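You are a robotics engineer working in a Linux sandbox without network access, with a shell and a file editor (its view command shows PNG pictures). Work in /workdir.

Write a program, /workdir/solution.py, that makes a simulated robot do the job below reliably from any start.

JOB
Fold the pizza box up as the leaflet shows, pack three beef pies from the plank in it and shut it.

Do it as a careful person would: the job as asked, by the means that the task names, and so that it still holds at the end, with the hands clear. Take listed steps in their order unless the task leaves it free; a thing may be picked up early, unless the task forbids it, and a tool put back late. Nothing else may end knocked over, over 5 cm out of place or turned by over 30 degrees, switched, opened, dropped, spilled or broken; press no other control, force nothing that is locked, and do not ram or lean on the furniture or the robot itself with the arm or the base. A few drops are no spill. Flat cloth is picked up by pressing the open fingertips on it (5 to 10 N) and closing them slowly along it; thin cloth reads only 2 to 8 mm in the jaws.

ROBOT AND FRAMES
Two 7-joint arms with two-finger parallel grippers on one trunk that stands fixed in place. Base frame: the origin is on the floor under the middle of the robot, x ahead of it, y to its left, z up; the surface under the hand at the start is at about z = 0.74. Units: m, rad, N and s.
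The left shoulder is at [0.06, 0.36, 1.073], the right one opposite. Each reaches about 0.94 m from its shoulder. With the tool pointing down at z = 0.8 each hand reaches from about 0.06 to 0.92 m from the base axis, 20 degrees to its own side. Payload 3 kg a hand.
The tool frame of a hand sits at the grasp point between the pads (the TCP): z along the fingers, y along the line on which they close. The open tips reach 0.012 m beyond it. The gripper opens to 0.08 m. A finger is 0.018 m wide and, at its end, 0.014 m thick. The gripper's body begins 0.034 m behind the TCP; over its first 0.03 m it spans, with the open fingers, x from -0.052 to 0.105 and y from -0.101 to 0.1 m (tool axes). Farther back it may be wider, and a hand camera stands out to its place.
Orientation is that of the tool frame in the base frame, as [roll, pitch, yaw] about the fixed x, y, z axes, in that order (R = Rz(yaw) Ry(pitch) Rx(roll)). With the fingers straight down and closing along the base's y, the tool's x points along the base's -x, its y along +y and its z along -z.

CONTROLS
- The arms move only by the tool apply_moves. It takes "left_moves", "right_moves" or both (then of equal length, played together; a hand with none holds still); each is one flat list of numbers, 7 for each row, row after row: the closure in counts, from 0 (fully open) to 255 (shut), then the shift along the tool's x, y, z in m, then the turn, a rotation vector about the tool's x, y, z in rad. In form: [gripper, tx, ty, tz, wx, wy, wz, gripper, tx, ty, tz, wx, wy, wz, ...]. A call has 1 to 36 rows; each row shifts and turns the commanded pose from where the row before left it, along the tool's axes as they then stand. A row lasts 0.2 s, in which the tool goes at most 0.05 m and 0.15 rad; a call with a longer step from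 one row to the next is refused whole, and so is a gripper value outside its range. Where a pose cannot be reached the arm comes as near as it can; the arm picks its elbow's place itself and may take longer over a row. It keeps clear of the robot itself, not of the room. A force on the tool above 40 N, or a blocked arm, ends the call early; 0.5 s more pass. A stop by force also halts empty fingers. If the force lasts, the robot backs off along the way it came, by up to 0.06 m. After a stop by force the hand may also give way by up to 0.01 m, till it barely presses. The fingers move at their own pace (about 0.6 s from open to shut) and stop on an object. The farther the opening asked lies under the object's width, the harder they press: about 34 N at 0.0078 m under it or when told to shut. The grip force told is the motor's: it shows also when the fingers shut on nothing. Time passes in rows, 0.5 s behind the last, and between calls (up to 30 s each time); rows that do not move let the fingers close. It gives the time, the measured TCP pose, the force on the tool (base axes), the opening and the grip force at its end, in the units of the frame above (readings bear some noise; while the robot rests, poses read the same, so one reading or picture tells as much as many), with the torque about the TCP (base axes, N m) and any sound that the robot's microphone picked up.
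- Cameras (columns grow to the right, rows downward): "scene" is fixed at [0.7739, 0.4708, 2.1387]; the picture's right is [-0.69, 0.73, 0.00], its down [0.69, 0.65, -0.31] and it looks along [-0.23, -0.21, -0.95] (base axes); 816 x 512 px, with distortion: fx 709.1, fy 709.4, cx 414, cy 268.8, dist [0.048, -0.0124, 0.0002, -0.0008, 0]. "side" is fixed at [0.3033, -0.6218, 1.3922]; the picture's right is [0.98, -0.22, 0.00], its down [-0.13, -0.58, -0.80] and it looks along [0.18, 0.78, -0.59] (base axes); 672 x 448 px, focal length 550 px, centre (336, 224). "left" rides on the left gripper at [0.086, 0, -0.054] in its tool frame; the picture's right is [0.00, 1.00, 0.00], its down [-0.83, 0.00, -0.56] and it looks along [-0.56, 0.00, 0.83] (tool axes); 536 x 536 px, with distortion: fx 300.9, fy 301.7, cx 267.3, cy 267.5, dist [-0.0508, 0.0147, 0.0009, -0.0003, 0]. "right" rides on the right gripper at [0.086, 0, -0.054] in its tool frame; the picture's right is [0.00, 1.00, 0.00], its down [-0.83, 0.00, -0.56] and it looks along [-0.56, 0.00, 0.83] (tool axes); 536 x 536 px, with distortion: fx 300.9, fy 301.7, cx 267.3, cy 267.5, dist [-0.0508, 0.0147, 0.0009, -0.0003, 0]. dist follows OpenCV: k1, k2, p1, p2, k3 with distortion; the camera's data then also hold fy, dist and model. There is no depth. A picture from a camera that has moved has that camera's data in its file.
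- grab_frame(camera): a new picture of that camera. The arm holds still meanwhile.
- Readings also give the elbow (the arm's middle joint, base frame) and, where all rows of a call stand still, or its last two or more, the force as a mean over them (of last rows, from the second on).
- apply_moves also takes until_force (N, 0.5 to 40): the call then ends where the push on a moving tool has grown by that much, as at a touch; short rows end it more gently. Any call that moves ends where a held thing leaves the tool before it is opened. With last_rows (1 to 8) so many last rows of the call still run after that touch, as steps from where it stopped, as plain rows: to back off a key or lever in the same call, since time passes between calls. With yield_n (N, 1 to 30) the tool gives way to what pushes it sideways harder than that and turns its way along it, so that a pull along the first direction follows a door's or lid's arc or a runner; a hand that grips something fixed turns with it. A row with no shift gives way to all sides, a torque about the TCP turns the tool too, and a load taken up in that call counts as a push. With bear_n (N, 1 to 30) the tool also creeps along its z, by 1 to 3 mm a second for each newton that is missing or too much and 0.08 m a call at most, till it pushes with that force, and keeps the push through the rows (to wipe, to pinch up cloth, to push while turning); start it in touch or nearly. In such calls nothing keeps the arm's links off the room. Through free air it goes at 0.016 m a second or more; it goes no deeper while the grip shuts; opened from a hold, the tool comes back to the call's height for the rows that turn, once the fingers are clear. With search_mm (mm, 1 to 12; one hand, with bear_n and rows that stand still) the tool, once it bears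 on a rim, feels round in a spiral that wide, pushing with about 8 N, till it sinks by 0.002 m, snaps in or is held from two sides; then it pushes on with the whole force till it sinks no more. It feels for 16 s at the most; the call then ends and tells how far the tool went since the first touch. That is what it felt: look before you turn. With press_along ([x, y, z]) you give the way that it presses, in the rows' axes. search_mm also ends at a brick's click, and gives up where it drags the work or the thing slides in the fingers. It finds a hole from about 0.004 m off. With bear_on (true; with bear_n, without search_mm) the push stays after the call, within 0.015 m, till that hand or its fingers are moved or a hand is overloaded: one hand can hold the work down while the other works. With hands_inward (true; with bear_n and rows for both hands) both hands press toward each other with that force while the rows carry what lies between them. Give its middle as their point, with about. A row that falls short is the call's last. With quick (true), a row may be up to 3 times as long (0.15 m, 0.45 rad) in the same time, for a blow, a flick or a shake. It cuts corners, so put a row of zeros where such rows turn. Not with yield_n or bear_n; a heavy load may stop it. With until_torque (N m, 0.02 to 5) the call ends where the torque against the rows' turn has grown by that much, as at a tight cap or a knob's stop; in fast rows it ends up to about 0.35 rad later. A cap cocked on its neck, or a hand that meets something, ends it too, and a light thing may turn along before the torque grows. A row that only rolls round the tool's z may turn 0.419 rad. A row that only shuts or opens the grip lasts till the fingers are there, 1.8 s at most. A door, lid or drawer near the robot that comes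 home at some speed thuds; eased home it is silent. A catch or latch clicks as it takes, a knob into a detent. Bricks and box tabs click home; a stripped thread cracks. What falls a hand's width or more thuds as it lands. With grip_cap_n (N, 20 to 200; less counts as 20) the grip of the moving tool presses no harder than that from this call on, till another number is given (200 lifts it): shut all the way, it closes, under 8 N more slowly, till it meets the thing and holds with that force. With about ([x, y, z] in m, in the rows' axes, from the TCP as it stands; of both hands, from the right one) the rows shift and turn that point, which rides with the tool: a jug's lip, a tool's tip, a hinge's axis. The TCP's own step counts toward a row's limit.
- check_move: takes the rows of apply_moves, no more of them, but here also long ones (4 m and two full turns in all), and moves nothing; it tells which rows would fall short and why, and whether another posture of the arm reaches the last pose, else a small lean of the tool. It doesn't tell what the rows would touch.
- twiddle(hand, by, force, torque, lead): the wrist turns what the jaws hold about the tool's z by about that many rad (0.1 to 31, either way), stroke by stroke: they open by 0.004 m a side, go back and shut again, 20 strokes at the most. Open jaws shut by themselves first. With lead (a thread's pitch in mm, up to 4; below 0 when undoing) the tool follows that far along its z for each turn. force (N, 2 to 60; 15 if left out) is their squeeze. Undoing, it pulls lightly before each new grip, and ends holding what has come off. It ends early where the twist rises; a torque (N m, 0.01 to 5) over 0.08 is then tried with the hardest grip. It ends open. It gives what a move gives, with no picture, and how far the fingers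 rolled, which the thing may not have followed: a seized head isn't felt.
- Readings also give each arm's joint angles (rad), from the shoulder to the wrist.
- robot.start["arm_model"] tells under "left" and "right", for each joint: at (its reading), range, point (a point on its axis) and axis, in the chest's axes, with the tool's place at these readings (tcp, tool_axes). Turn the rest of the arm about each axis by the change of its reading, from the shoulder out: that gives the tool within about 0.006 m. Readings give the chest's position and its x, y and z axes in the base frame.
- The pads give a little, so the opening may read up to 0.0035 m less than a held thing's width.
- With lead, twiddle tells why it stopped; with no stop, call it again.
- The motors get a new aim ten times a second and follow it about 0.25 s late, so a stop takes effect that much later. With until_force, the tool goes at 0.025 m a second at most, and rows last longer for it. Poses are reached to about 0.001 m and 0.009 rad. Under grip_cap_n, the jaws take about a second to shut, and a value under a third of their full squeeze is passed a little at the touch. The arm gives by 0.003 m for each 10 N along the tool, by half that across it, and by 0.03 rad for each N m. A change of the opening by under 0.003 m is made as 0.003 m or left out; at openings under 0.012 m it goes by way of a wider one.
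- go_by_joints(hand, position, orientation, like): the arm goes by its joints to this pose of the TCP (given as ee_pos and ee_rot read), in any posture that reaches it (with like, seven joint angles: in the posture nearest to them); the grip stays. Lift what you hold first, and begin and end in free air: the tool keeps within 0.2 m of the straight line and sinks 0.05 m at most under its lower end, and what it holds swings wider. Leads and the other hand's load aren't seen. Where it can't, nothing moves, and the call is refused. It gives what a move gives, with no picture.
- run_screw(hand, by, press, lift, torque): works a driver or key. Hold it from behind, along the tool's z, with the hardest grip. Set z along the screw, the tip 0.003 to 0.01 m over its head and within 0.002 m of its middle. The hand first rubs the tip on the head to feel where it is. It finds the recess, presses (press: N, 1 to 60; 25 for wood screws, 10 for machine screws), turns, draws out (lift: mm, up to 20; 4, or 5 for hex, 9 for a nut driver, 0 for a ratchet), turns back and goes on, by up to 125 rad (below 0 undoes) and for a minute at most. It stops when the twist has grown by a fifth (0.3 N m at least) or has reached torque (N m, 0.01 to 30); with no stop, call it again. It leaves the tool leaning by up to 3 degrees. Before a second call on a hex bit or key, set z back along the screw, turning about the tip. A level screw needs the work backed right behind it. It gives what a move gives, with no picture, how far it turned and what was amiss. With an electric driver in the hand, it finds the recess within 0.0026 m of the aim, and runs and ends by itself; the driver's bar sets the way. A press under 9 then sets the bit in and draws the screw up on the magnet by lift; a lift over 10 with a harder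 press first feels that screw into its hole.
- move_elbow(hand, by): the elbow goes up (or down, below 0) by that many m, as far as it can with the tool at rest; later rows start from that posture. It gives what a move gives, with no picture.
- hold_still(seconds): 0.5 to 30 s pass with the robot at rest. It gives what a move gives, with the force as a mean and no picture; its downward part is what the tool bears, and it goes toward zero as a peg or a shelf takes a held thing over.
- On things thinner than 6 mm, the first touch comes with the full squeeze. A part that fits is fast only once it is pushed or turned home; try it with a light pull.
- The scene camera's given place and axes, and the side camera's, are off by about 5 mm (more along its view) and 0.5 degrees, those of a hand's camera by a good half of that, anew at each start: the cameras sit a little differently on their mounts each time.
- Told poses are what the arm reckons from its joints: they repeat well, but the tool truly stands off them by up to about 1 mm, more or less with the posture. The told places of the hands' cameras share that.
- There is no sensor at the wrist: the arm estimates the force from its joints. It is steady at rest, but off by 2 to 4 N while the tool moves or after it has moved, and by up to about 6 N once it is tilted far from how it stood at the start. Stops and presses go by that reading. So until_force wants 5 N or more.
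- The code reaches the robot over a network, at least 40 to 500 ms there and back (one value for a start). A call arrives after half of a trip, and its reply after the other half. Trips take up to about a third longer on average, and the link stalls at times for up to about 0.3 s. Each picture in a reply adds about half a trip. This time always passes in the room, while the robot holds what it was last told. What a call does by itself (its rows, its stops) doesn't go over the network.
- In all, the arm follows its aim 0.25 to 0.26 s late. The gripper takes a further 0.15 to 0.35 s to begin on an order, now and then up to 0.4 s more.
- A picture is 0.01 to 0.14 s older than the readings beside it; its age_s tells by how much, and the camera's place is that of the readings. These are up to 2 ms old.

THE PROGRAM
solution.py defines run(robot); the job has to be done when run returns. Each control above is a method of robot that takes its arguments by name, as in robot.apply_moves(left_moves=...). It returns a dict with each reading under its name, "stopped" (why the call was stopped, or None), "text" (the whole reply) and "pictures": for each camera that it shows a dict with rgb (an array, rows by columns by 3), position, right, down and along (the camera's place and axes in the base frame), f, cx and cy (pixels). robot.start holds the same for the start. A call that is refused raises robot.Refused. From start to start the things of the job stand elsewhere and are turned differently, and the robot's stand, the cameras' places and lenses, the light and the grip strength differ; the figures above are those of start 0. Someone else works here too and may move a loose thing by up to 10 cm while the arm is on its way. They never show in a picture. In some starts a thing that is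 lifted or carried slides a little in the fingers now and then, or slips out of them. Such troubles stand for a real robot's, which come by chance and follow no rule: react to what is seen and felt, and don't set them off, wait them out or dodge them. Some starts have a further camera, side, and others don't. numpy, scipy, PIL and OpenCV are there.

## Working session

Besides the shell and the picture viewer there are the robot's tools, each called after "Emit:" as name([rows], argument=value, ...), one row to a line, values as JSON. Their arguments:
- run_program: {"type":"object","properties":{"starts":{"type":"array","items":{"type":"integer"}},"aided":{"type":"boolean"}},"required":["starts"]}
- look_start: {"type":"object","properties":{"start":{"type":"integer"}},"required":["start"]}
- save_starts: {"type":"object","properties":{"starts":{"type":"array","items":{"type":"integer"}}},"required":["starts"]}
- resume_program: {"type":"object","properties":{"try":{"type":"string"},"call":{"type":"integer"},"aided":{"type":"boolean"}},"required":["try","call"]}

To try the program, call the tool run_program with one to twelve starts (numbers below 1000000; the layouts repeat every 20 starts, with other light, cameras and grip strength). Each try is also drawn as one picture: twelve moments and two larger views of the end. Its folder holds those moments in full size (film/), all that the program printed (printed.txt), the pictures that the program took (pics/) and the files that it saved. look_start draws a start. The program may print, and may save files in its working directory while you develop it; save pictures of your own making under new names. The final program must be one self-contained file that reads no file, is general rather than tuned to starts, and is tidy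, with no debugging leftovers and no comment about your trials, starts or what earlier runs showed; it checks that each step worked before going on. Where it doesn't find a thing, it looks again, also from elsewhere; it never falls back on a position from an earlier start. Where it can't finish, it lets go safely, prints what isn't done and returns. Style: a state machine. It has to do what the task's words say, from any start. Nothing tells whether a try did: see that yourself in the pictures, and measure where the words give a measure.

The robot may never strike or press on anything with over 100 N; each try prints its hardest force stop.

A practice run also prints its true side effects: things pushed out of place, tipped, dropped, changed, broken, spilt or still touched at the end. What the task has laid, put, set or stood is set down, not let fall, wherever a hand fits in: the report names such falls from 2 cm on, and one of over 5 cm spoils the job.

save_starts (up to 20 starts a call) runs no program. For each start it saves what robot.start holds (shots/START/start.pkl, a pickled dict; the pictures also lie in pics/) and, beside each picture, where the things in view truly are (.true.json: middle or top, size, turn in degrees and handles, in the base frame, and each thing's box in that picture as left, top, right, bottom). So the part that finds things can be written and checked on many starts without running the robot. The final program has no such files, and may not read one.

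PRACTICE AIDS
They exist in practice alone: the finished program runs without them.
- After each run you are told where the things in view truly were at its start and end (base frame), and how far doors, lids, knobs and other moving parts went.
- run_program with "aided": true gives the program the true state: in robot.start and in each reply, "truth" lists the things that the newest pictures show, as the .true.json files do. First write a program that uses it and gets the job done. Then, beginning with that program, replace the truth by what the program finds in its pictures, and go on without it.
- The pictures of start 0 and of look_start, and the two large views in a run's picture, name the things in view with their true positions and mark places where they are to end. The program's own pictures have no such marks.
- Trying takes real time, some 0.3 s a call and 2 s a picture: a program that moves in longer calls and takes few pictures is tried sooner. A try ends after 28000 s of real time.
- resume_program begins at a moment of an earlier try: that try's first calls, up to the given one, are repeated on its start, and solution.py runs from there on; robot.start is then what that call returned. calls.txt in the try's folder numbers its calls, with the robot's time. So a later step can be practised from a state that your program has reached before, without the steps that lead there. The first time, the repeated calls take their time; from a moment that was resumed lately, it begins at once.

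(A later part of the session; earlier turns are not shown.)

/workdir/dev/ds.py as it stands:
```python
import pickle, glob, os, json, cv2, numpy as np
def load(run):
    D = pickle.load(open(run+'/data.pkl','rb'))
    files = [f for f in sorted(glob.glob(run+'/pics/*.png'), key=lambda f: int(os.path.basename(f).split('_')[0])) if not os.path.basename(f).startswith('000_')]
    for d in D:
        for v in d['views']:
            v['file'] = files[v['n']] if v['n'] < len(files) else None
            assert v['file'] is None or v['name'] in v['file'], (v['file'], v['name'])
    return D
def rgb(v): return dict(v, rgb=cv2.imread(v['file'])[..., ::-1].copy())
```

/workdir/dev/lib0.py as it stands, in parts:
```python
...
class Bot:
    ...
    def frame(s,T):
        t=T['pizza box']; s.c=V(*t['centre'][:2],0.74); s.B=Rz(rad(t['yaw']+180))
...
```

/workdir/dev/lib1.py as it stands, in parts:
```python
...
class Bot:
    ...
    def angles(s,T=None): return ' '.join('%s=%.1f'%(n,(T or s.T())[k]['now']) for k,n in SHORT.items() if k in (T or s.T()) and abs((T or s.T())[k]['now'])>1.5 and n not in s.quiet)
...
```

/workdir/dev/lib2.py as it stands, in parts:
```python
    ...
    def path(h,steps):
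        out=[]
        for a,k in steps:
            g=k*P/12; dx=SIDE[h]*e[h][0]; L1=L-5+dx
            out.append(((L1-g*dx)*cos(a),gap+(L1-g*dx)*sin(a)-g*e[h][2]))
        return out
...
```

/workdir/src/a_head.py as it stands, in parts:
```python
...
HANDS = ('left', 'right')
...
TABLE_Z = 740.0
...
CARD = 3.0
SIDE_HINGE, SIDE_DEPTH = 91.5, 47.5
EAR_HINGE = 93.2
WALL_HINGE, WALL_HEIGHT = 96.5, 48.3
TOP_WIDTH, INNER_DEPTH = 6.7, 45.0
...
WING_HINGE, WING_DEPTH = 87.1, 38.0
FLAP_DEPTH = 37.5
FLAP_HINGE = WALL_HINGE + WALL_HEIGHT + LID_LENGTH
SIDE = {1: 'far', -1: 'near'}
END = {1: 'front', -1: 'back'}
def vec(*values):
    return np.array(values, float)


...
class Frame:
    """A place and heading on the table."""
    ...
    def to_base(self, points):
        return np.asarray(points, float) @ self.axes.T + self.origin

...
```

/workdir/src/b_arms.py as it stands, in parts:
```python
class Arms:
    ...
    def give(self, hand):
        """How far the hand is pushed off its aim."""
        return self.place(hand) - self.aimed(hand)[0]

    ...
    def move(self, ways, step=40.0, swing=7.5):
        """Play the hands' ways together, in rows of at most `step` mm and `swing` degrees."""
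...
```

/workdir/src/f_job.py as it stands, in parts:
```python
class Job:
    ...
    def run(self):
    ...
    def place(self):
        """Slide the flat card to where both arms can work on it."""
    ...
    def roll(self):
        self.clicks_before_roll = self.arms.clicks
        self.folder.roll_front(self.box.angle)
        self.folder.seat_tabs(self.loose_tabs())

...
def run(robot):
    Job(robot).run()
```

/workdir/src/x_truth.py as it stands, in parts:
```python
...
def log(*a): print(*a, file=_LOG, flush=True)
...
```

View /tmp/m.png

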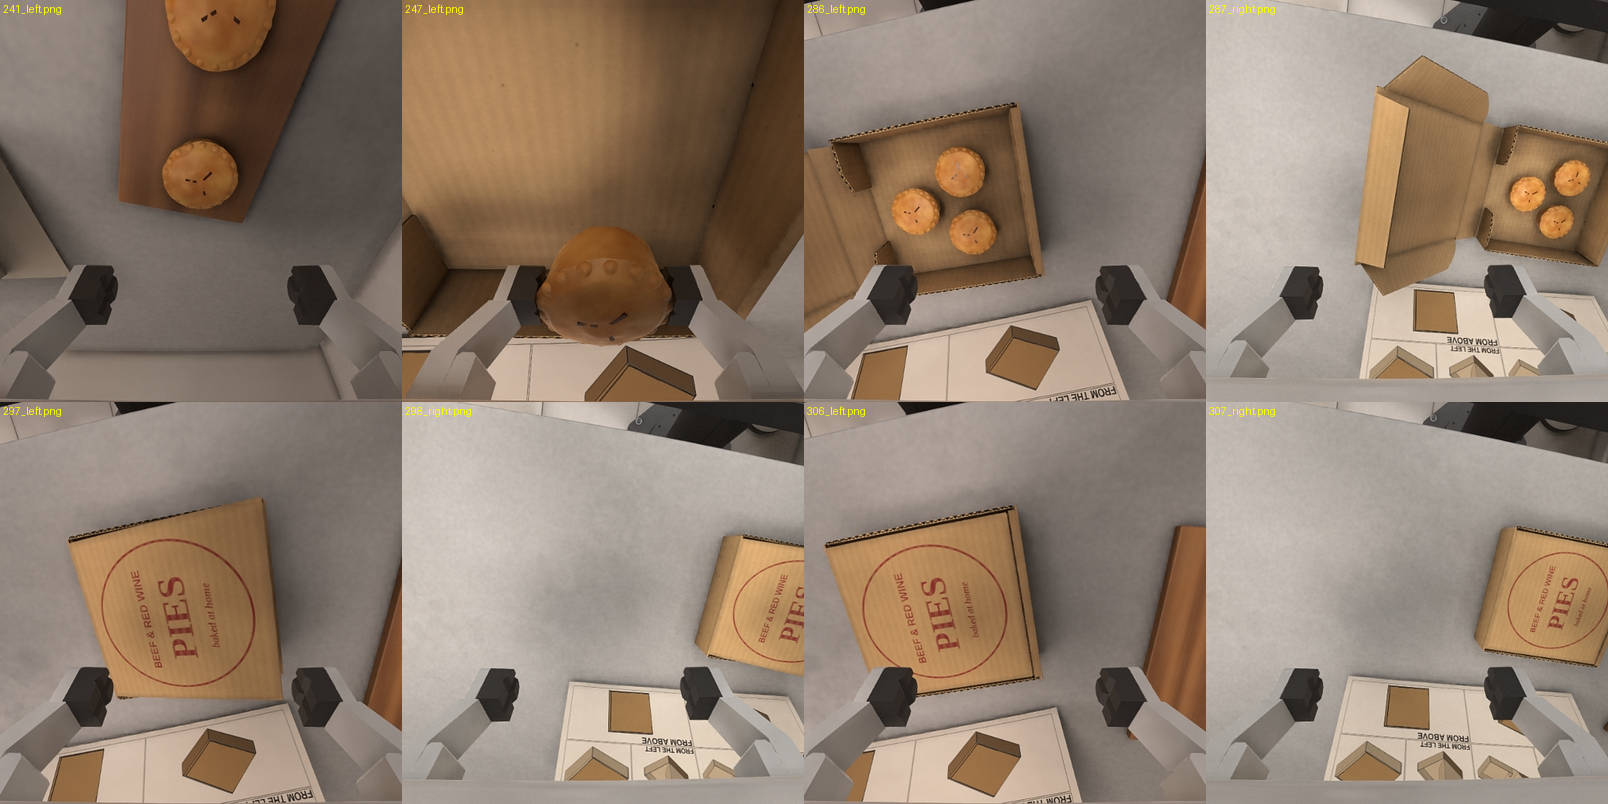

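```bash
cd /workdir; cat > src/c_model.py <<'EOF'
def card_layout():
    """The creases (name: parent, hinge, outward) and the convex pieces (crease, outline) of the flat card."""
    def across(*half):
        return list(half) + [(-u, v) for u, v in reversed(half)]

    top, inner, lid = WALL_HINGE + WALL_HEIGHT, WALL_HINGE + WALL_HEIGHT + TOP_WIDTH, -WALL_HINGE - WALL_HEIGHT
    creases = {'front': (None, (0, WALL_HINGE), (0, 1)), 'top': ('front', (0, top), (0, 1)),
               'inner': ('top', (0, inner), (0, 1)), 'back': (None, (0, -WALL_HINGE), (0, -1)),
               'lid': ('back', (0, lid), (0, -1)), 'flap': ('lid', (0, -FLAP_HINGE), (0, -1))}
    pieces = [(None, across((SIDE_HINGE, -WALL_HINGE), (SIDE_HINGE, WALL_HINGE))),
              ('front', across((92, WALL_HINGE), (92, top))), ('top', across((89, top), (89, inner))),
              ('inner', across((88.5, inner), (85.5, inner + INNER_DEPTH))),
              ('back', across((92, -WALL_HINGE), (92, lid))), ('lid', across((WING_HINGE, lid), (WING_HINGE, -FLAP_HINGE))),
              ('flap', across((81, -FLAP_HINGE), (70.5, -FLAP_HINGE - FLAP_DEPTH)))]
    for s, side in SIDE.items():
        creases[f'{side} side'] = None, (s * SIDE_HINGE, 0), (s, 0)
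        creases[f'{side} wing'] = 'lid', (s * WING_HINGE, 0), (s, 0)
        half = [(f'{side} side', [(SIDE_HINGE, -95), (139, -95), (139, 95), (SIDE_HINGE, 95)]),
                (f'{side} wing', [(WING_HINGE, -150), (101, -154), (113, -164), (122, -179), (125, -195), (125, -305),
                                  (WING_HINGE, -320)]),
                ('inner', [(35, inner + INNER_DEPTH), (68, inner + INNER_DEPTH), (67, 200), (36, 200)])]
        for e, tip in ((1, 152), (-1, 148)):
            creases[f'{side} {END[e]} ear'] = f'{side} side', (0, e * EAR_HINGE), (0, e)
            half.append((f'{side} {END[e]} ear', [(u, e * v) for u, v in (
                (94, EAR_HINGE), (135.3, EAR_HINGE), (135.3, tip - 20), (127, tip), (94, tip))]))
        pieces += [(name, [(s * u, v) for u, v in outline]) for name, outline in half]
    return creases, pieces


CREASES, PIECES = card_layout()
PRISMS = [np.array([(u, v, z) for z in (0, CARD) for u, v in outline], float) for _, outline in PIECES]
SPANS = [slice(end - len(prism), end) for prism, end in zip(PRISMS, np.cumsum([len(prism) for prism in PRISMS]))]
COORDINATES = ['x', 'y', 'heading', *CREASES]


class Box:
    """The card's place on the table and the angles of its creases, as one vector in the order of COORDINATES."""

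    def __init__(self, state):
        self.state = np.array(state, float)
        self.frame = Frame(*state[:3])
        self.angle = dict(zip(CREASES, self.state[3:]))

    def having(self, values):
        return Box([values.get(name, value) for name, value in zip(COORDINATES, self.state)])

    def corners(self):
        """The corners of all pieces in the base frame, the outer face's before the inner face's."""
        poses = {None: (self.frame.axes, self.frame.origin)}
        for name, (parent, hinge, (a, b)) in CREASES.items():
            (axes, origin), pivot = poses[parent], vec(*hinge, CARD / 2)
            bend = cv2.Rodrigues(np.radians(self.angle[name]) * vec(b, -a, 0))[0]
            poses[name] = axes @ bend, origin + axes @ (pivot - bend @ pivot)
        return np.concatenate([prism @ poses[name][0].T + poses[name][1] for (name, _), prism in zip(PIECES, PRISMS)])


class View:
    """A picture from a hand's camera, straightened, with its colours taken relative to the grey of the table."""

    FINGER = ((-0.47, 0.24), (-0.33, 0.24), (-0.33, 0.58), (-0.58, 0.62), (-0.66, 0.75), (0, 0.75), (0, 1), (-1, 1),
              (-1, 0.62), (-0.68, 0.46), (-0.64, 0.24))     # where an open finger shows, in focal lengths

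    def __init__(self, hand, picture, mount):
        self.hand, self.mount = hand, mount
        self.position = 1000 * vec(*picture['position'])
        self.axes = np.array([picture['right'], picture['down'], picture['along']], float)
        self.focal, self.centre = vec(picture['f'], picture.get('fy', picture['f'])), vec(picture['cx'], picture['cy'])
        matrix = np.vstack([np.c_[np.diag(self.focal), self.centre], (0, 0, 1)])
        rgb = cv2.undistort(np.ascontiguousarray(picture['rgb']), matrix, vec(*picture.get('dist', [0] * 5)))
        red, green, blue = np.log(cv2.GaussianBlur(rgb.astype(np.float32), (0, 0), 0.6) + 2).transpose(2, 0, 1)
        self.clear = np.ones(green.shape, np.uint8)
        for mirror in (1, -1):
            cv2.fillPoly(self.clear, [np.int32(np.array(self.FINGER) * (mirror, 1) * self.focal + self.centre)], 0)
        grey = (np.abs(red - green) < 0.14) & (np.abs(green - blue) < 0.14) & (green > 3.5)
        grey = grey if grey.sum() > 2000 else np.abs(green - blue) <= np.abs(green - blue).min()
        self.yellow = green - blue - np.median((green - blue)[grey])
        self.red = red - green - np.median((red - green)[grey])
        card = np.clip(self.yellow / 0.1 - 1.6, -1, np.clip(2 - 20 * (self.red - 0.72 * self.yellow), 0, 1))
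        self.card = self._halved(card * self.clear)
        self.steps = [self._halved((np.tanh(np.abs(cv2.Sobel(green, -1, dx, 1 - dx, scale=1 / 8)) / 0.04) - 0.4) * self.clear)
                      for dx in (1, 0)]

    @staticmethod
    def _halved(image):
        return cv2.resize(image.astype(np.float32), None, fx=0.5, fy=0.5, interpolation=cv2.INTER_AREA)

    def project(self, points, mount=None):
        """Pixels of points in the base frame; `mount` is the shift and turn by which the camera sits off its place."""
        mount = self.mount if mount is None else mount
        seen = ((points - self.position) @ self.axes.T - mount[:3]) @ cv2.Rodrigues(np.radians(mount[3:]))[0]
        return np.clip(seen[..., :2] / np.maximum(seen[..., 2:], 5), -5, 5) * self.focal + self.centre

    def sample(self, image, pixels):
        return cv2.remap(image, pixels.astype(np.float32), None, cv2.INTER_LINEAR)

    def draw(self, corners):
        """The card as it would show at half size: one number for each face and each cut edge, 0 beside the card."""
        canvas = np.zeros(self.card.shape, np.uint8)
        pixels = np.int32(np.round((self.project(corners) - 0.5) * 4))
        middles = np.array([corners[span].mean(0) for span in SPANS])
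        depth = np.linalg.norm(middles - self.position, axis=1) + 1000 * (middles[:, 2] < TABLE_Z + 6)
        for index in np.argsort(-depth):
            span = SPANS[index]
            inner = (span.start + span.stop) // 2
            faces_camera = (corners[inner] - corners[span.start]) @ (self.position - middles[index]) > 0
            cv2.fillConvexPoly(canvas, cv2.convexHull(pixels[span]), 2 * int(index) + 1, shift=3)
            cv2.fillConvexPoly(canvas, pixels[inner:span.stop] if faces_camera else pixels[span.start:inner],
                               2 * int(index) + 2, shift=3)
        return canvas

    def likeness(self, corners):
        """Rewards card colour under the drawing and steps in brightness along its lines."""
        canvas = self.draw(corners)
        return float(self.card[canvas > 0].sum()
                     + 1.5 * ((self.steps[0][:, 1:] + self.steps[0][:, :-1])[canvas[:, 1:] != canvas[:, :-1]].sum()
                              + (self.steps[1][1:] + self.steps[1][:-1])[canvas[1:] != canvas[:-1]].sum()) / 2)

    def outline(self, corners):
        """Points on the card's outline as weights of the corners, their normals, and how far out the picture has them."""
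        pixels, weights, normals = self.project(corners), [], []
        for span in SPANS:
            hull = span.start + cv2.convexHull(np.float32(pixels[span]), returnPoints=False)[:, 0]
            for a, b in zip(hull, np.roll(hull, -1)):
                dx, dy = pixels[b] - pixels[a]
                count = int(min(np.hypot(dx, dy), 600) / 7)
                for share in (np.arange(count) + 0.5) / max(count, 1):
                    weights.append(np.bincount([a, b], [1 - share, share], len(corners)))
                    normals.append(vec(dy, -dx) / np.hypot(dx, dy))
        weights, normals = np.reshape(weights, (-1, len(corners))), np.reshape(normals, (-1, 2))
        lines = self.project(weights @ corners)[:, None] + np.arange(-6, 6.5, 0.5)[:, None] * normals[:, None]
        covered = self.sample(np.float32(self.draw(corners) > 0), (lines[:, 20:] - 0.5) / 2).max(1) > 0.3
        free = ~covered & (self.sample(np.float32(self.clear), lines).min(1) > 0.9)
        solid = np.clip(self.sample(self.yellow, lines) / 0.2 - 0.3, 0, 1)[free]
        sharp = (solid[:, :3].mean(1) > 0.7) & (solid[:, -3:].mean(1) < 0.3)
        return weights[free], normals[free], np.where(sharp, solid.sum(1) / 2 - 6.25, np.nan)
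EOF
cat > src/d_eyes.py <<'EOF'
class Eyes:
    """Finds the card and the pies in the pictures of the hands' cameras."""

    COUPLED = ({'front': 1, 'top': -1}, {'front': 1, 'inner': -2}, {'top': 1, 'inner': -1}, {'back': 1, 'lid': -1.2})

    def __init__(self, robot):
        self.robot = robot
        self.mounts = {hand: np.zeros(6) for hand in HANDS}

    def picture(self, hand):
        return View(hand, self.robot.grab_frame(camera=hand)['pictures'][hand], self.mounts[hand])

    @staticmethod
    def likeness(state, views):
        corners = Box(state).corners()
        return sum(view.likeness(corners) for view in views)

    def climb(self, state, views, moves, sizes):
        """Try the moves in ever smaller steps, and keep those that make the drawing more like the pictures."""
        ways = [vec(*[move.get(name, 0) for name in COORDINATES]) for move in moves]
        best = self.likeness(state, views)
        for size in sizes:
            for _ in range(6):
                before = best
                for step in [sign * size * way for way in ways for sign in (1, -1)]:
                    score = self.likeness(state + step, views)
                    if score > best + 1 and (state + step)[3:].min() > -11:
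                        best, state = score, state + step
                if best == before:
                    break
        return state

    def refine(self, state, views, slack, calibrate=False):
        """Least squares on the card's outline; `slack` tells how far each coordinate may give. Also tells the share that fits."""
        count = len(state)
        prior = np.r_[state, np.zeros(12)]
        values = np.r_[state, self.mounts['left'], self.mounts['right']]
        slack = np.r_[slack, [3, 3, 3, 0.3, 0.3, 0.3] * 2]
        free = np.arange(len(values) if calibrate else count)

        def reach(values, outlines):
            corners, mounts = Box(values[:count]).corners(), dict(zip(HANDS, values[count:].reshape(2, 6)))
            return np.concatenate([(view.project(weights @ corners, mounts[view.hand]) * normals).sum(1)
                                   for view, (weights, normals, _) in zip(views, outlines)])

        for scale in (3, 2, 1, 0.7, 0.7):
            corners = Box(values[:count]).corners()
            outlines = [view.outline(corners) for view in views]
            misses = np.concatenate([outline[2] for outline in outlines])
            here, seen = reach(values, outlines), np.isfinite(misses)
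            slopes = np.array([(reach(values + 0.05 * unit, outlines) - here) / 0.05 for unit in np.eye(len(values))[free]]).T[seen]
            weighted = slopes.T * 0.25 / (1 + (misses[seen] / scale) ** 2)
            values[free] += np.linalg.solve(weighted @ slopes + np.diag(slack[free] ** -2.0),
                                            weighted @ misses[seen] + (prior - values)[free] / slack[free] ** 2)
            for hand, mount in zip(HANDS, values[count:].reshape(2, 6)):
                self.mounts[hand][:] = mount
        return values[:count], np.sum(np.abs(misses[seen]) < 1.5) / max(len(misses), 60)
EOF
cat > dev/v0.py <<'EOF'
import sys, time; sys.path.insert(0,'/workdir/dev')
from ds import load, rgb
for f in ('a_head','c_model','d_eyes'): exec(compile(open('/workdir/src/%s.py'%f).read(), f, 'exec'))
np.set_printoptions(precision=2, suppress=True, linewidth=200)
def true_box(d): return Box([*d['pose']]+[d['angle'][k] for k in CREASES])
def views_of(d, eyes): return [View(v['name'], rgb(v), eyes.mounts[v['name']]) for v in d['views'] if v['name'] in HANDS]
def overlay(v, raw, box, zoom=2):
    K = np.vstack([np.c_[np.diag(v.focal), v.centre], (0,0,1)]); im = cv2.undistort(rgb(raw)['rgb'], K, np.array(raw['dist']))
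    im = cv2.resize(im, None, fx=zoom, fy=zoom, interpolation=cv2.INTER_CUBIC); p = (v.project(box.corners())+.5)*zoom-.5
    for sp in SPANS:
        q = p[sp]; n = len(q)//2; cv2.polylines(im, [np.int32(q[n:]*8)], True, (0,0,255), 1, cv2.LINE_AA, 3)
    return im
EOF
cat > /tmp/t.py <<'EOF'
exec(open('/workdir/dev/v0.py').read())
res = []
for s in range(8):
    D = load('runs/074_start%d'%s); d = D[1]; e = Eyes(None); V = views_of(d, e); b = true_box(d); t = time.time()
    slack = np.r_[30,30,10, [0.01]*len(CREASES)]
    x, q = e.refine(b.state, V, slack); x0 = x-b.state
    x, q1 = e.refine(x, V, slack, True); x, q1 = e.refine(x, V, slack, True)
    print(s, x0[:3], '%.2f'%q, (x-b.state)[:3], '%.2f'%q1, e.mounts['left'], e.mounts['right'], '%.1fs'%(time.time()-t))
    c = Box(x).corners(); flat = Box(np.zeros(len(x))).corners()
    for v in V:
        w, n, m = v.outline(c); res.append(np.c_[(w@flat)[:,:2], m*np.linalg.norm(w@c-v.position,axis=1)/300*0.9])
t=time.time(); [e.likeness(x, V[:2]) for _ in range(50)]; print((time.time()-t)/50)
res = np.concatenate(res); res = res[np.isfinite(res[:,2])]; np.save('/tmp/res.npy', res)
key = np.c_[np.round(np.abs(res[:,0])/12), np.round(res[:,1]/12)]
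im = np.full((450,1800,3),255,np.uint8)
for k in np.unique(key,axis=0):
    r = res[(key==k).all(1)]
    if len(r) > 15:
        u, v, m = np.abs(r[:,0]).mean(), r[:,1].mean(), np.median(r[:,2]); cv2.putText(im, '%.1f'%m, (int((v+375)*3), int(440-u*3)+(7 if k[1]%2 else -5)), 0, 0.45, (255,0,0) if m<-0.35 else (0,0,255) if m>0.35 else (0,0,0), 1, cv2.LINE_AA)
cv2.imwrite('/tmp/m.png', im)
EOF
python /tmp/t.py
```

```text
0 [ 1.66 -2.58 -0.37] 0.49 [-0.06 -1.04 -0.01] 0.77 [ 3.58 -2.56 -0.48  0.09  0.04  0.18] [ 0.33 -0.83  1.52 -0.22  0.31 -0.17] 1.1s
1 [ 0.67 -1.69 -0.12] 0.72 [ 0.47 -0.12 -0.12] 0.88 [ 0.4   0.97 -1.96  0.13 -0.01  0.21] [ 0.23 -1.31  3.67 -0.27  0.19 -0.13] 1.0s
2 [-0.83  1.91 -0.09] 0.27 [ 0.25  1.18 -0.02] 0.85 [ 0.7  -1.3   4.28 -0.17 -0.18  0.18] [ 0.54  0.91  0.52 -0.55  0.02 -0.25] 1.0s
3 [ 1.25 -1.43  0.01] 0.50 [ 0.4  -0.05 -0.09] 0.89 [ 0.3  -0.64 -1.85 -0.04  0.02  0.23] [ 2.75 -0.35  9.88 -0.03  0.2  -0.17] 1.1s
4 [-0.01  0.75  0.22] 0.37 [ 0.28 -0.07 -0.23] 0.83 [ 0.05  1.77  6.17 -0.04 -0.24  0.18] [-0.04 -0.61 -2.32 -0.08  0.52  0.5 ] 0.9s
5 [-2.5  -0.11  0.13] 0.41 [-0.51  0.63  0.09] 0.80 [ 3.01  1.74  5.09 -0.1   0.04 -0.15] [-1.94  3.3  -2.26 -0.04  0.53  0.07] 1.1s
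6 [-0.3  -2.52  0.19] 0.58 [-0.48 -1.06  0.49] 0.83 [ 1.78  0.73 -0.46  0.2   0.16 -0.42] [-0.09  1.48 -1.4   0.02  0.51 -0.48] 1.1s
7 [-0.08 -0.47  0.26] 0.38 [ 0.07 -0.33  0.01] 0.82 [ 0.4   0.9   4.46 -0.07 -0.08 -0.26] [ 2.27 -0.4  -0.4   0.01  0.08  0.19] 1.1s
0.0011384916305541993
```

View /tmp/m.png

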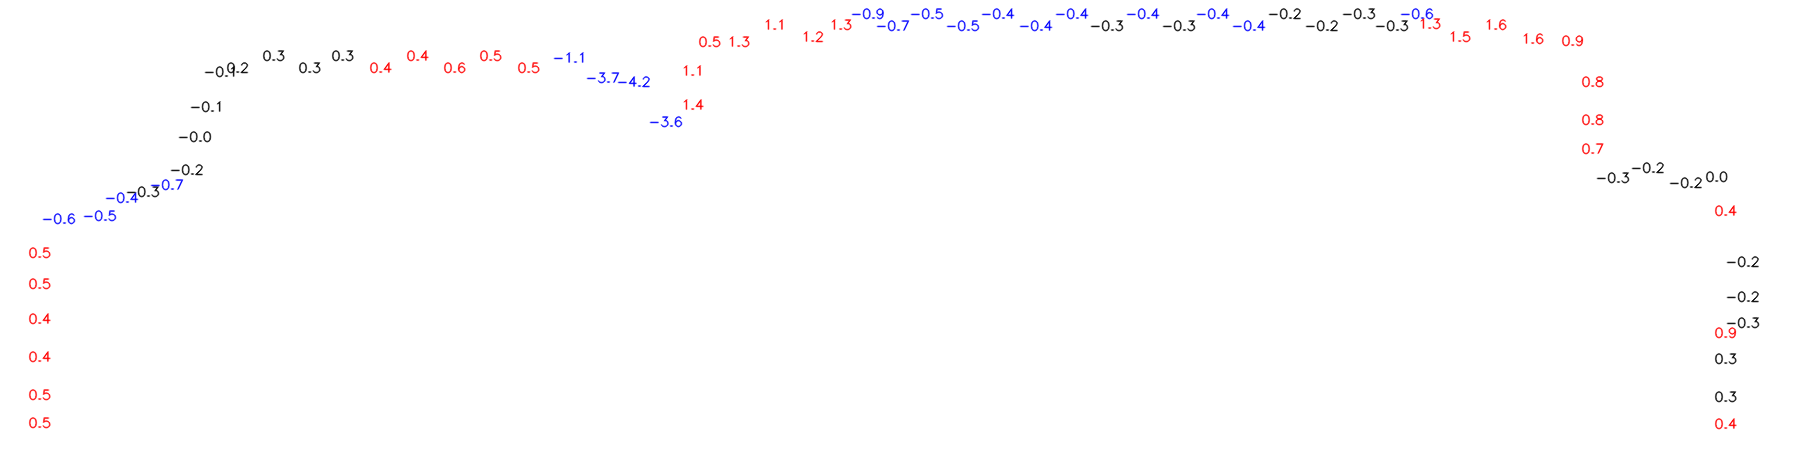

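```bash
cd /workdir; cat > /tmp/t.py <<'EOF'
exec(open('/workdir/dev/v0.py').read())
acc = []; U, W = np.meshgrid(np.arange(145, 75, -0.25), np.arange(-215, -85, 0.25), indexing='ij'); acc2 = []
U2, W2 = np.meshgrid(np.arange(145, 75, -0.25), np.arange(85, 205, 0.25), indexing='ij')
for s in (1,3,4,7):
    D = load('runs/074_start%d'%s); d = D[1]; e = Eyes(None); V = views_of(d, e); b = true_box(d)
    slack = np.r_[30,30,10, [0.01]*len(CREASES)]
    x, q = e.refine(b.state, V, slack, True); x, q = e.refine(x, V, slack, True); F = Box(x).frame
    for v, raw in zip(V, d['views']):
        K = np.vstack([np.c_[np.diag(v.focal), v.centre], (0,0,1)]); im = cv2.undistort(rgb(raw)['rgb'], K, np.array(raw['dist']))
        for A, B, out in ((U, W, acc), (U2, W2, acc2)):
            for sg in (1,-1):
                p = v.project(F.to_base(np.dstack([sg*A, B, 0*A+2.5])))
                if v.sample(np.float32(v.clear), p).min() > 0.9:
                    o = v.sample(im, p).astype(float); out.append(o/o.mean()*150)
ims = []
for a, (A, B) in ((acc,(U,W)), (acc2,(U2,W2))):
    m = cv2.resize(np.clip(np.median(a,0),0,255).astype(np.uint8), None, fx=1.7, fy=1.7)
    for u in range(80,145,10): y = int((145-u)*6.8); m[y, ::3] = (0,0,255); cv2.putText(m, str(u), (0,y), 0, .4, (0,0,255))
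    for w in range(int(B.min())+5,int(B.max()),10): xx = int((w-B.min())*6.8); m[::3, xx] = (0,0,255); cv2.putText(m, str(w), (xx,12), 0, .4, (0,0,255))
    ims.append(m)
cv2.imwrite('/tmp/m.png', np.hstack(ims)[...,::-1])
EOF
python /tmp/t.py
```

```text
(no output)
```

View /tmp/m.png

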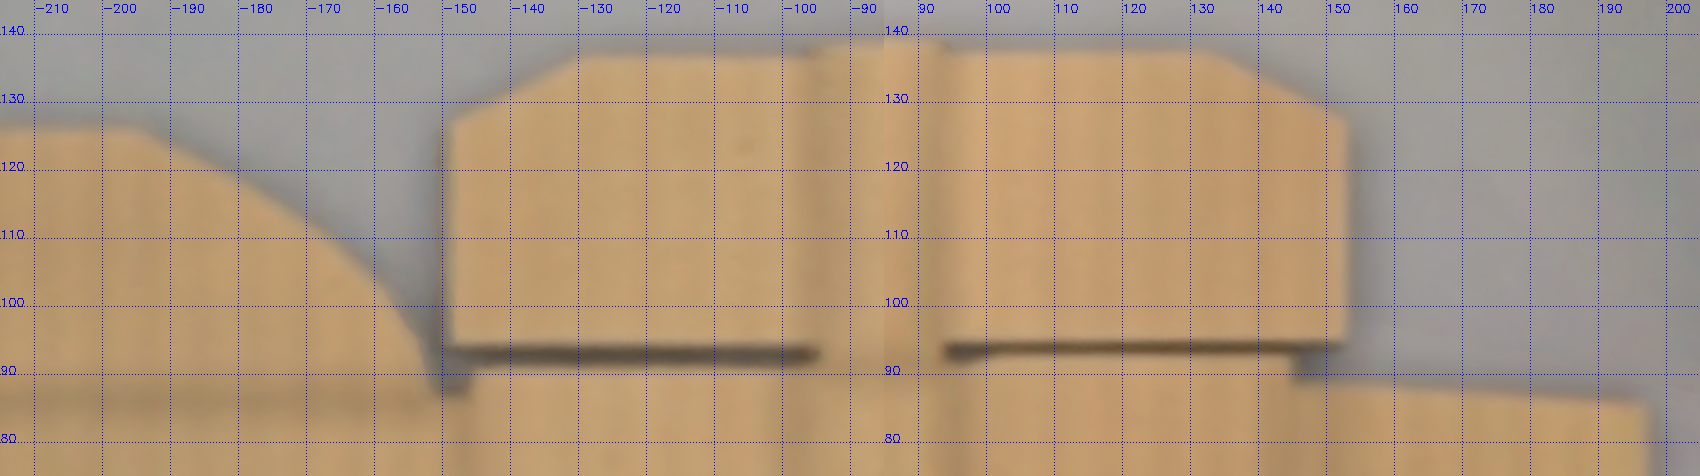

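```bash
cd /workdir; python - <<'EOF'
def sub(path, old, new):
    s = open(path).read(); assert s.count(old) == 1, (path, old[:60], s.count(old)); open(path, 'w').write(s.replace(old, new))
M='src/c_model.py'
sub(M, "[(WING_HINGE, -150), (101, -154), (113, -164), (122, -179), (125, -195), (125, -305),\n                                  (WING_HINGE, -320)]", "[(WING_HINGE, -151.5), (96, -154.5), (103, -160), (111, -169), (119, -181),\n                                  (125.3, -194), (125.3, -305), (WING_HINGE, -320)]")
sub(M, "(139, -95), (139, 95)", "(138.7, -95), (138.7, 95)")
sub(M, "((1, 152), (-1, 148))", "((1, 152.7), (-1, 148.8))")
sub(M, "(135.3, EAR_HINGE), (135.3, tip - 20), (127, tip)", "(136.7, EAR_HINGE), (136.7, tip - 19), (127.5, tip)")
sub(M, "across((92, WALL_HINGE), (92, top))", "across((93, WALL_HINGE), (93, top))")
sub(M, "across((92, -WALL_HINGE), (92, lid))", "across((91, -WALL_HINGE), (91, lid))")
sub(M, "(70.5, -FLAP_HINGE - FLAP_DEPTH)", "(70, -FLAP_HINGE - FLAP_DEPTH - 0.3)")
open('src/d_eyes.py','a').write('''
    def track(self, box, views, expected, fixed):
        """Follow the card from its last known state, after a step that should have left the `expected` angles."""
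        loose = [name for name in CREASES if name not in fixed]
        shifts = [{'x': 1}, {'y': 1}, {'heading': 0.3}, {'heading': 0.3, 'x': -1}]
        bends = [{name: 1} for name in loose] + [move for move in self.COUPLED if set(move) <= set(loose)]
        box = box.having(fixed)
        starts = [self.climb(start.state, views, shifts, (24, 8, 3)) for start in [box] + [box.having(expected)] * bool(expected)]
        state = max(starts, key=lambda start: self.likeness(start, views))
        for name in expected:
            if name in loose:
                trials = [state] + [Box(state).having({name: angle}).state for angle in range(0, 130, 4)]
                state = max(trials, key=lambda trial: self.likeness(trial, views))
        slack = np.r_[20, 20, 5, [1.5 if name in loose else 0.2 for name in CREASES]]
        for sizes in ((8, 4, 2), (2, 1)):
            state = self.climb(state, views, bends, sizes)
            state, share = self.refine(state, views, slack)
        self.share = share
        return Box(state)
''')
EOF
cat > dev/v1.py <<'EOF'
exec(open('/workdir/dev/v0.py').read())
def pair(name, a): return {f'{side} {name}': a for side in SIDE.values()}
EXPECT = {'sides': pair('side', 78), 'back_ears': pair('back ear', 91), 'front_ears': pair('front ear', 91), 'front': {'front': 37, 'top': 3, 'inner': 34},
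  'roll': {'front': 53, 'top': 52, 'inner': 56}, 'tabs': {'front': 53, 'top': 52, 'inner': 56}, 'wings': pair('wing', 44), 'flap': {'flap': 102}, 'lid_off_table': {'back': 12, 'lid': -2},
  'lid_up': {'back': 34, 'lid': 7}, 'shut': {'back': 90, 'lid': 75, **pair('wing', 87)}, 'press': {'lid': 89}}
LOCKED = {'front': 89.6, 'top': 80.5, 'inner': 99, **pair('side', 88.7), **pair('front ear', 89.6)}
SH = lambda k: ''.join(w[0] for w in k.split()) if ' ' in k else k
def evaluate(run, tol=3, tags=None):
    D = load(run); e = Eyes(None); b = true_box(D[1]); V = views_of(D[1], e); slack = np.r_[30,30,10, [0.01]*len(CREASES)]
    x, q = e.refine(b.state, V, slack, True); x, q = e.refine(x, V, slack, True); box = Box(x); errs = []
    for d in D[2:]:
        if d['tag'] in ('pie', 'held') or any(v['file'] is None for v in d['views']): continue
        t = true_box(d); V = views_of(d, e); t0 = time.time()
        if d['tag'] == 'place': box = box.having(dict(zip(COORDINATES, t.state[:3]+(3,-3,1))))
        fixed = LOCKED if d['angle']['front'] > 85 and d['angle']['inner'] > 90 else {}
        box = e.track(box, V, EXPECT.get(d['tag'], {}), fixed); err = box.state-t.state; errs.append(err)
        bad = ' '.join('%s %.0f/%.0f'%(SH(k), box.angle[k], t.angle[k]) for k in CREASES if abs(box.angle[k]-t.angle[k]) > tol)
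        if bad or np.abs(err[:2]).max() > 1.8 or abs(err[2]) > 0.7 or e.share < 0.7: print(run[-8:], '%-13s'%d['tag'], err[:3].round(1), 'q %.2f %.1fs'%(e.share, time.time()-t0), bad)
    return np.array(errs)
if __name__ == '__main__':
    from multiprocessing import Pool
    cv2.setNumThreads(1)
    E = np.concatenate(Pool(2).map(evaluate, sys.argv[1:], 1)); print(len(E), 'median abs', ' '.join('%s %.1f'%(SH(k), m) for k, m in zip(COORDINATES, np.median(np.abs(E),0))))
EOF
time OMP_NUM_THREADS=1 python dev/v1.py runs/074_start?
```

```text
4_start0 find          [-0.7 -0.8 -0.1] q 0.90 0.8s top -10/-0 inner 13/0 lid 4/0 flap -7/0 ns -4/0 nw -6/0 nfe 4/-0
4_start0 feel          [-1.  -0.2 -0.1] q 0.86 0.7s top -8/-0 inner 12/0 back -5/-0 lid 8/0 flap -7/0 ns -4/0 nw -8/0
4_start0 place         [-0.9 -0.1 -0.1] q 0.90 0.8s back -7/0 lid 10/-0 flap -8/0 ns -4/0 nw -10/0
4_start0 sides         [-0.2 -0.2  0.1] q 0.95 1.0s top 12/0 inner -8/0 back -5/-0 lid 8/0 flap -7/0
4_start0 back_ears     [-0.1  0.5 -0. ] q 0.93 0.9s top -4/-0 inner 11/0 back -3/0 lid 6/0 flap -6/0 fw -4/0 nw -5/0
4_start0 front_ears    [-0.1  0.3 -0. ] q 0.90 0.9s front -4/0 top -5/-0 inner 15/0 lid 5/0 flap -8/0 fw -5/0 nw -6/0
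4_start0 front         [-0.6  0.1 -0.1] q 0.89 1.0s front 32/37 top -4/1 inner 45/34 back -3/0 lid 6/-0 flap -10/0 fw -3/0 nw -9/0
4_start0 roll          [-0.1  0.6  0. ] q 0.88 0.4s lid 5/0 flap -7/0 fw -6/0 nw -5/0
4_start0 wings         [-0.4  0.8  0.3] q 0.81 0.7s back -4/-0 lid 8/0 flap -8/0 fw 71/61
4_start0 flap          [-0.1  0.9  0.4] q 0.84 0.5s back -7/-0 lid 10/0 fw 66/61 nw 28/36
4_start0 lid_off_table [-0.   0.3  0.1] q 0.75 0.7s back 9/12 lid 3/-2
4_start0 lid_up        [-0.1  0.7  0.1] q 0.98 0.6s fw 57/61 fbe 87/90
4_start0 pack          [-0.1  0.9  0.1] q 0.96 0.4s back 31/35 fw 57/61
4_start0 pack          [0.1 1.1 0.1] q 0.97 0.4s fw 55/61 fbe 85/90 nw 32/36
4_start0 pack          [-0.   1.   0.1] q 0.95 0.5s fw 56/61 fbe 85/90 nbe 96/92
4_start0 shut          [-0.3  0.7  0. ] q 0.83 0.8s top 80/75 inner 99/104 back 48/32 lid -6/14 flap 120/99 fbe 71/90 nw 43/77
4_start0 shut          [  28.4 -206.9   66.5] q 0.07 1.0s top 80/75 inner 99/104 back 83/1 lid 68/11 flap 120/98 fw 87/59 fbe 73/90 nw 50/43 nbe 100/92
4_start0 lid_up        [ 15.1 -56.9  90.5] q 0.43 0.9s top 80/75 inner 99/104 back 101/1 lid 42/11 flap 85/98 fw 5/59 fbe 103/90 nw 8/43 nbe 108/92
4_start4 find          [-0.3 -0.3 -0.3] q 0.99 0.7s top -5/-0 inner 12/0 ns -3/0 nw -6/0
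4_start4 feel          [-0.3 -0.  -0.3] q 0.96 0.6s inner 9/0 back -3/-0 lid 5/0 flap -6/0 ffe 4/-0 ns -4/0 nw -5/0
4_start4 place         [-0.4 -0.3 -0.4] q 0.94 0.6s top -9/-0 inner 19/0 back -3/0 lid 6/0 flap -10/-0 ns -4/0 nw -9/-0
4_start4 sides         [-0.3  0.2 -0.1] q 0.98 0.9s top -5/-0 inner 7/0 back -4/-0 lid 6/0 nw 4/0
4_start4 back_ears     [ 0.3  0.4 -0.3] q 0.94 0.7s top -6/-0 inner 4/0 back -3/0 lid 6/0 flap -8/-0 fw -4/-0 nw -4/0
4_start4 front_ears    [ 0.   0.5 -0.3] q 0.93 0.9s front -6/0 top 18/-0 inner -8/0 back -4/-0 lid 6/0 ffe 95/91 nfe 96/91
4_start4 front         [ 0.4 -0.1 -0.3] q 0.96 1.3s front 33/39 top 11/4 lid 4/-0 flap -3/-0 ffe 95/91 nw -3/0 nfe 97/91
4_start4 roll          [ 0.5  0.5 -0.3] q 0.93 0.4s back -3/-0 lid 6/0 flap -8/0 fw -3/0
4_start4 wings         [ 0.6  0.5 -0.4] q 0.95 1.0s lid 4/-0 fw 39/44
4_start4 flap          [ 0.7  0.4 -0.3] q 0.90 0.5s back -4/0 lid 7/-0 flap 4/12 fw 48/44
4_start4 flap          [ 0.3  0.4 -0.4] q 0.94 0.6s lid 3/0
4_start4 lid_off_table [ 0.4  0.5 -0.2] q 0.95 0.6s flap 103/99
4_start4 lid_up        [ 0.4  0.9 -0.3] q 0.96 0.6s fw 40/44
4_start4 pack          [ 0.9  1.1 -0.3] q 0.97 0.3s fw 40/44
4_start4 pack          [ 0.6  0.7 -0.3] q 0.96 0.4s fw 40/44 fbe 87/91
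4_start4 shut          [ 0.9 -0.2 -0.1] q 0.92 0.8s flap 109/99 fw 72/87 fbe 83/91 nbe 86/90
4_start4 press         [ 1.3  0.3 -0.2] q 0.75 0.4s flap 109/99 fw 66/88 nw 81/88 nbe 84/90
4_start6 find          [-0.8 -0.4  0.5] q 0.95 0.7s top -6/-0 inner 8/0 back -5/-0 lid 7/0 flap -5/0 nw 4/0
4_start6 feel          [-1.2 -0.6  0.5] q 0.93 1.0s back -4/-0 lid 7/0 flap -9/0 fw -3/0 nw -3/0
4_start6 place         [-1.7 -0.4  0.2] q 0.92 0.7s top -10/-0 inner 12/-0 back -4/-0 lid 6/0 flap -10/-0 ns -5/0 nw -10/0
4_start6 sides         [-1.4 -0.4  0.2] q 0.93 0.8s top -5/-0 inner 6/-0 lid 5/0 flap -8/-0 ns -5/0 nw -8/0
4_start6 sides         [-0.9  0.   0.3] q 0.96 0.9s top -8/-0 inner 9/-0 lid 3/0 flap -6/-0 nw -6/0
4_start6 back_ears     [-1.5 -0.1  0.4] q 0.88 1.2s front 4/-0 inner -10/0 lid 3/0 flap -10/-0 fw -6/0 ffe -4/-1 nw -8/0
4_start6 front_ears    [-0.3 -0.1  0.4] q 0.92 1.0s inner 6/0 back -3/-0 lid 5/0 fw -4/0 ffe 94/90 nw 10/0
4_start6 front         [-0.6 -0.4  0.2] q 0.92 0.8s front 30/37 top 26/1 inner 17/33 back -4/0 lid 6/-0 flap -7/-0 ffe 94/90 nw -6/0 nfe 95/92
4_start6 roll          [-0.3 -0.   0.3] q 0.91 0.6s lid 6/0 flap -10/-0 fw -8/0
4_start6 wings         [ 0.1 -0.1  0.3] q 0.90 0.6s back -4/0 lid 6/-0 fw -4/0 nw 14/-0
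4_start6 wings         [-0.  -0.4  0.1] q 0.91 0.6s back -3/-0 lid 6/0 flap -10/0 fw 71/68 nw 36/32
4_start6 wings         [ 0.  -0.2  0.2] q 0.95 0.5s back -3/-0 lid 6/0 flap -7/0 fw 82/79
4_start1 find          [ 0.1  0.2 -0.2] q 0.95 0.9s front -3/-0 top -4/-0 inner 10/0 flap -5/0 fbe 3/0 ns -4/0 nw -7/0
4_start1 feel          [-0.2  0.3 -0.2] q 0.93 0.6s top -9/-0 inner 15/0 flap -9/0 ns -4/0 nw -7/0
4_start1 place         [-0.7  0.2 -0.3] q 0.88 0.8s top -9/0 inner 15/0 flap -10/-0 fw -4/0 ffe 5/0 fbe 4/0 ns -4/0 nw -11/0
4_start1 sides         [-0.6  0.4 -0.2] q 0.88 0.7s top -8/0 inner 10/0 flap -7/-0 fbe 3/0 ns -4/0 nw -10/0 nfe 4/0
4_start1 sides         [-0.7  0.1 -0.2] q 0.89 0.9s front -3/-0 top -5/0 inner 14/0 flap -10/-0 fw -4/0 ffe 4/0 fbe 3/0 ns -4/0 nw -10/0
4_start2 find          [-0.4  1.1 -0.1] q 0.98 0.6s inner 4/0 flap -4/0 ns -4/0 nw -5/0
4_start2 feel          [-0.4  1.2 -0.1] q 0.94 0.9s top -9/-0 inner 15/0 lid 5/0 flap -9/0 ffe 5/-0 ns -4/0 nw -7/0
4_start2 place         [-0.5  0.7 -0.2] q 0.87 1.1s top -9/-0 inner 17/-0 back -5/0 lid 8/-0 flap -8/-0 fw 4/-0 ns -5/0 nw -7/-0 nfe 3/0
4_start2 sides         [-0.7  1.  -0.1] q 0.85 0.7s top -8/-0 inner 12/-0 back -5/0 lid 8/-0 flap -10/-0 ffe 4/1 ns -5/0 nw -9/-0
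4_start2 sides         [-0.8  1.2 -0.1] q 0.87 0.8s top -3/-0 back -5/0 lid 7/-0 flap -6/-0 ns -5/0 nw -6/-0
4_start2 sides         [-0.3  1.1 -0.3] q 0.87 0.9s top -7/0 inner 10/0 back -6/-0 lid 9/0 flap -10/-0 nw -8/0
4_start2 back_ears     [-1.6  2.   0.2] q 0.81 0.9s front 5/-0 inner -10/0 back -4/0 lid 7/-0 flap -7/-0 fs 71/75 ffe -5/-1 fbe 86/91 ns 76/73 nw -5/0
4_start2 front_ears    [ 0.7  1.4 -0.3] q 0.83 0.8s top -9/-0 inner 13/0 back -3/-0 lid 6/0 flap -8/-0 nw -7/0 nfe 96/92
4_start2 front         [ 0.2  1.2 -0.2] q 0.89 0.8s front 28/35 top 7/4 inner 39/34 back -4/0 lid 6/-0 flap -6/-0 nw -5/0 nfe 95/92
4_start2 roll          [ 1.5  1.9 -0.4] q 0.86 0.5s back -4/-0 lid 6/0 flap -6/0 fw -4/0
4_start3 find          [ 0.   0.2 -0.1] q 0.98 0.7s front -5/-0 top 11/-0 inner -4/0 flap -5/0
4_start3 feel          [-0.4  0.3 -0.2] q 0.94 0.6s front -3/-0 inner 9/0 lid 4/0 flap -8/0 ns -4/0 nw -5/0
4_start3 place         [-0.7  0.2 -0.3] q 0.93 0.6s top -8/-0 inner 13/-0 flap -8/-0 fbe 4/0 ns -5/0 nw -10/0
4_start3 sides         [-0.3  0.4 -0.4] q 0.93 0.7s top -5/-0 inner 5/-0 flap -11/-0 fw -5/0 nw -10/0
4_start3 back_ears     [-0.9  1.1 -0.1] q 0.90 0.9s front 5/-0 top -5/-0 inner -7/0 flap -11/-0 fw -5/-0 nw -7/0
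4_start3 front_ears    [ 0.1  0.3 -0.3] q 0.93 0.8s front -3/0 inner 8/0 flap -8/-0 nw -5/0 nfe 97/91
4_start3 front         [ 0.3  0.5 -0.2] q 0.89 1.1s front 31/36 inner 45/35 flap -10/-0 fw -4/0 nw -5/0 nfe 96/91
4_start3 roll          [-0.2  0.6 -0.3] q 0.90 0.8s inner 51/56 flap -11/0 fw -3/0 ffe 94/88 nw -8/0 nfe 106/88
4_start3 roll          [-0.1  1.7 -0.4] q 0.83 1.5s top 40/53 inner 69/56 back -9/-0 lid 13/0 flap -10/0 fw 6/0 nfe 106/91 nbe 87/92
4_start3 roll          [-0.5  1.8 -0.4] q 0.78 1.2s top 37/53 inner 69/56 back -8/0 lid 13/-0 flap -11/0 fw 5/0 nw -7/0 nfe 108/91 nbe 86/92
4_start5 find          [-1.1  0.7  0.1] q 0.94 0.6s top -10/-0 inner 10/0 flap -5/0 fw -4/0 ns -3/0 nfe 4/-0
4_start5 feel          [-1.1  0.9  0.1] q 0.89 0.8s front -3/-0 top -6/-0 inner 16/0 back -3/-0 lid 6/0 flap -10/0 fw -4/0 ns -3/0
4_start5 place         [-1.   0.6 -0.1] q 0.94 0.8s top -6/-0 inner 14/0 back -4/-0 lid 7/0 flap -9/-0 ns -4/-0 nw -6/-0
4_start5 sides         [-1.   0.8 -0.1] q 0.96 1.1s top -7/-0 inner 10/0 flap -8/-0 fw -5/0 nw -7/0
4_start5 back_ears     [-2.7  1.   0. ] q 0.83 1.0s inner -6/0 back -5/0 lid 9/0 flap -8/-0 fw 3/0 ns 77/74 nw -10/0
4_start5 front_ears    [-1.   1.3 -0.1] q 0.92 1.0s front -5/0 top 9/-0 back -4/0 lid 6/-0 flap -3/-0 ffe 94/91 nw -6/0 nfe 96/90
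4_start5 front         [-0.7  1.2  0. ] q 0.87 1.0s front 33/38 top 6/1 inner 38/33 back -5/0 lid 8/-0 flap -9/-0 fw -6/0 ffe 94/91 nfe 95/90
4_start5 roll          [-0.8  1.  -0. ] q 0.94 1.1s inner 45/52 back -5/-0 lid 8/-0 flap -6/-0 ffe 94/88 nfe 95/88
4_start5 roll          [-0.1  1.7 -0. ] q 0.88 1.0s top 37/53 inner 70/52 back -8/-0 lid 13/0 flap -10/-0 ffe 96/90 nw 6/0 nfe 107/87 nbe 87/92
4_start7 find          [-0.7 -0.1  0. ] q 0.92 0.7s top -10/-0 inner 8/0 flap -5/0 fw -4/0 ns -4/0 nw -5/0 nfe 4/-0
4_start7 feel          [-0.6  0.2  0. ] q 0.88 0.7s back -6/-0 lid 9/0 flap -8/0 ffe 3/-0 ns -3/0
4_start7 place         [-0.1  0.3  0.1] q 0.97 0.9s top -7/-0 inner 12/0 back -4/-0 lid 6/0 flap -4/-0 nw 6/0
4_start7 sides         [0.3 0.6 0.1] q 0.95 0.8s top -10/-0 inner 13/0 back -5/-0 lid 8/0 flap -6/-0 fw -5/0
4_start7 back_ears     [-0.8  1.2  0.2] q 0.90 0.8s front 3/-0 inner -10/0 back -4/0 lid 8/0 flap -9/-0 fw -6/0 ffe -5/-1 nw -5/0
4_start7 front_ears    [0.  0.7 0. ] q 0.93 0.9s front -4/0 top -8/-0 inner 15/0 lid 5/0 flap -7/-0 fw -5/0 ffe 94/91 nw -4/0 nfe 96/92
4_start7 front         [-0.4  0.5 -0.1] q 0.93 1.0s front 32/38 top 13/1 back -3/0 lid 6/-0 flap -7/-0 ffe 94/91 nw -6/0 nfe 96/92
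4_start7 roll          [0.6 0.9 0. ] q 0.92 0.9s top 52/48 inner 46/60 back -3/0 lid 7/-0 flap -9/0 fw -6/0 ffe 94/88 nfe 100/88
4_start7 roll          [-0.2  1.2  0.2] q 0.88 1.1s top 35/48 inner 76/60 back -9/0 lid 13/-0 flap -9/0 fbe 87/91 nfe 105/90 nbe 86/92
4_start7 roll          [-0.3  0.5  0.1] q 0.95 0.8s top 33/48 inner 75/60 back -6/-0 lid 9/0 flap -6/0 nfe 105/92 nbe 87/91
92 median abs x 0.4 y 0.5 heading 0.2 front 1.1 top 4.9 inner 7.6 back 3.1 lid 5.8 flap 7.5 fs 0.4 fw 3.2 ffe 0.9 fbe 1.5 ns 1.0 nw 5.3 nfe 1.1 nbe 1.1
real	0m45.724s
user	1m19.368s
sys	0m0.360s
```

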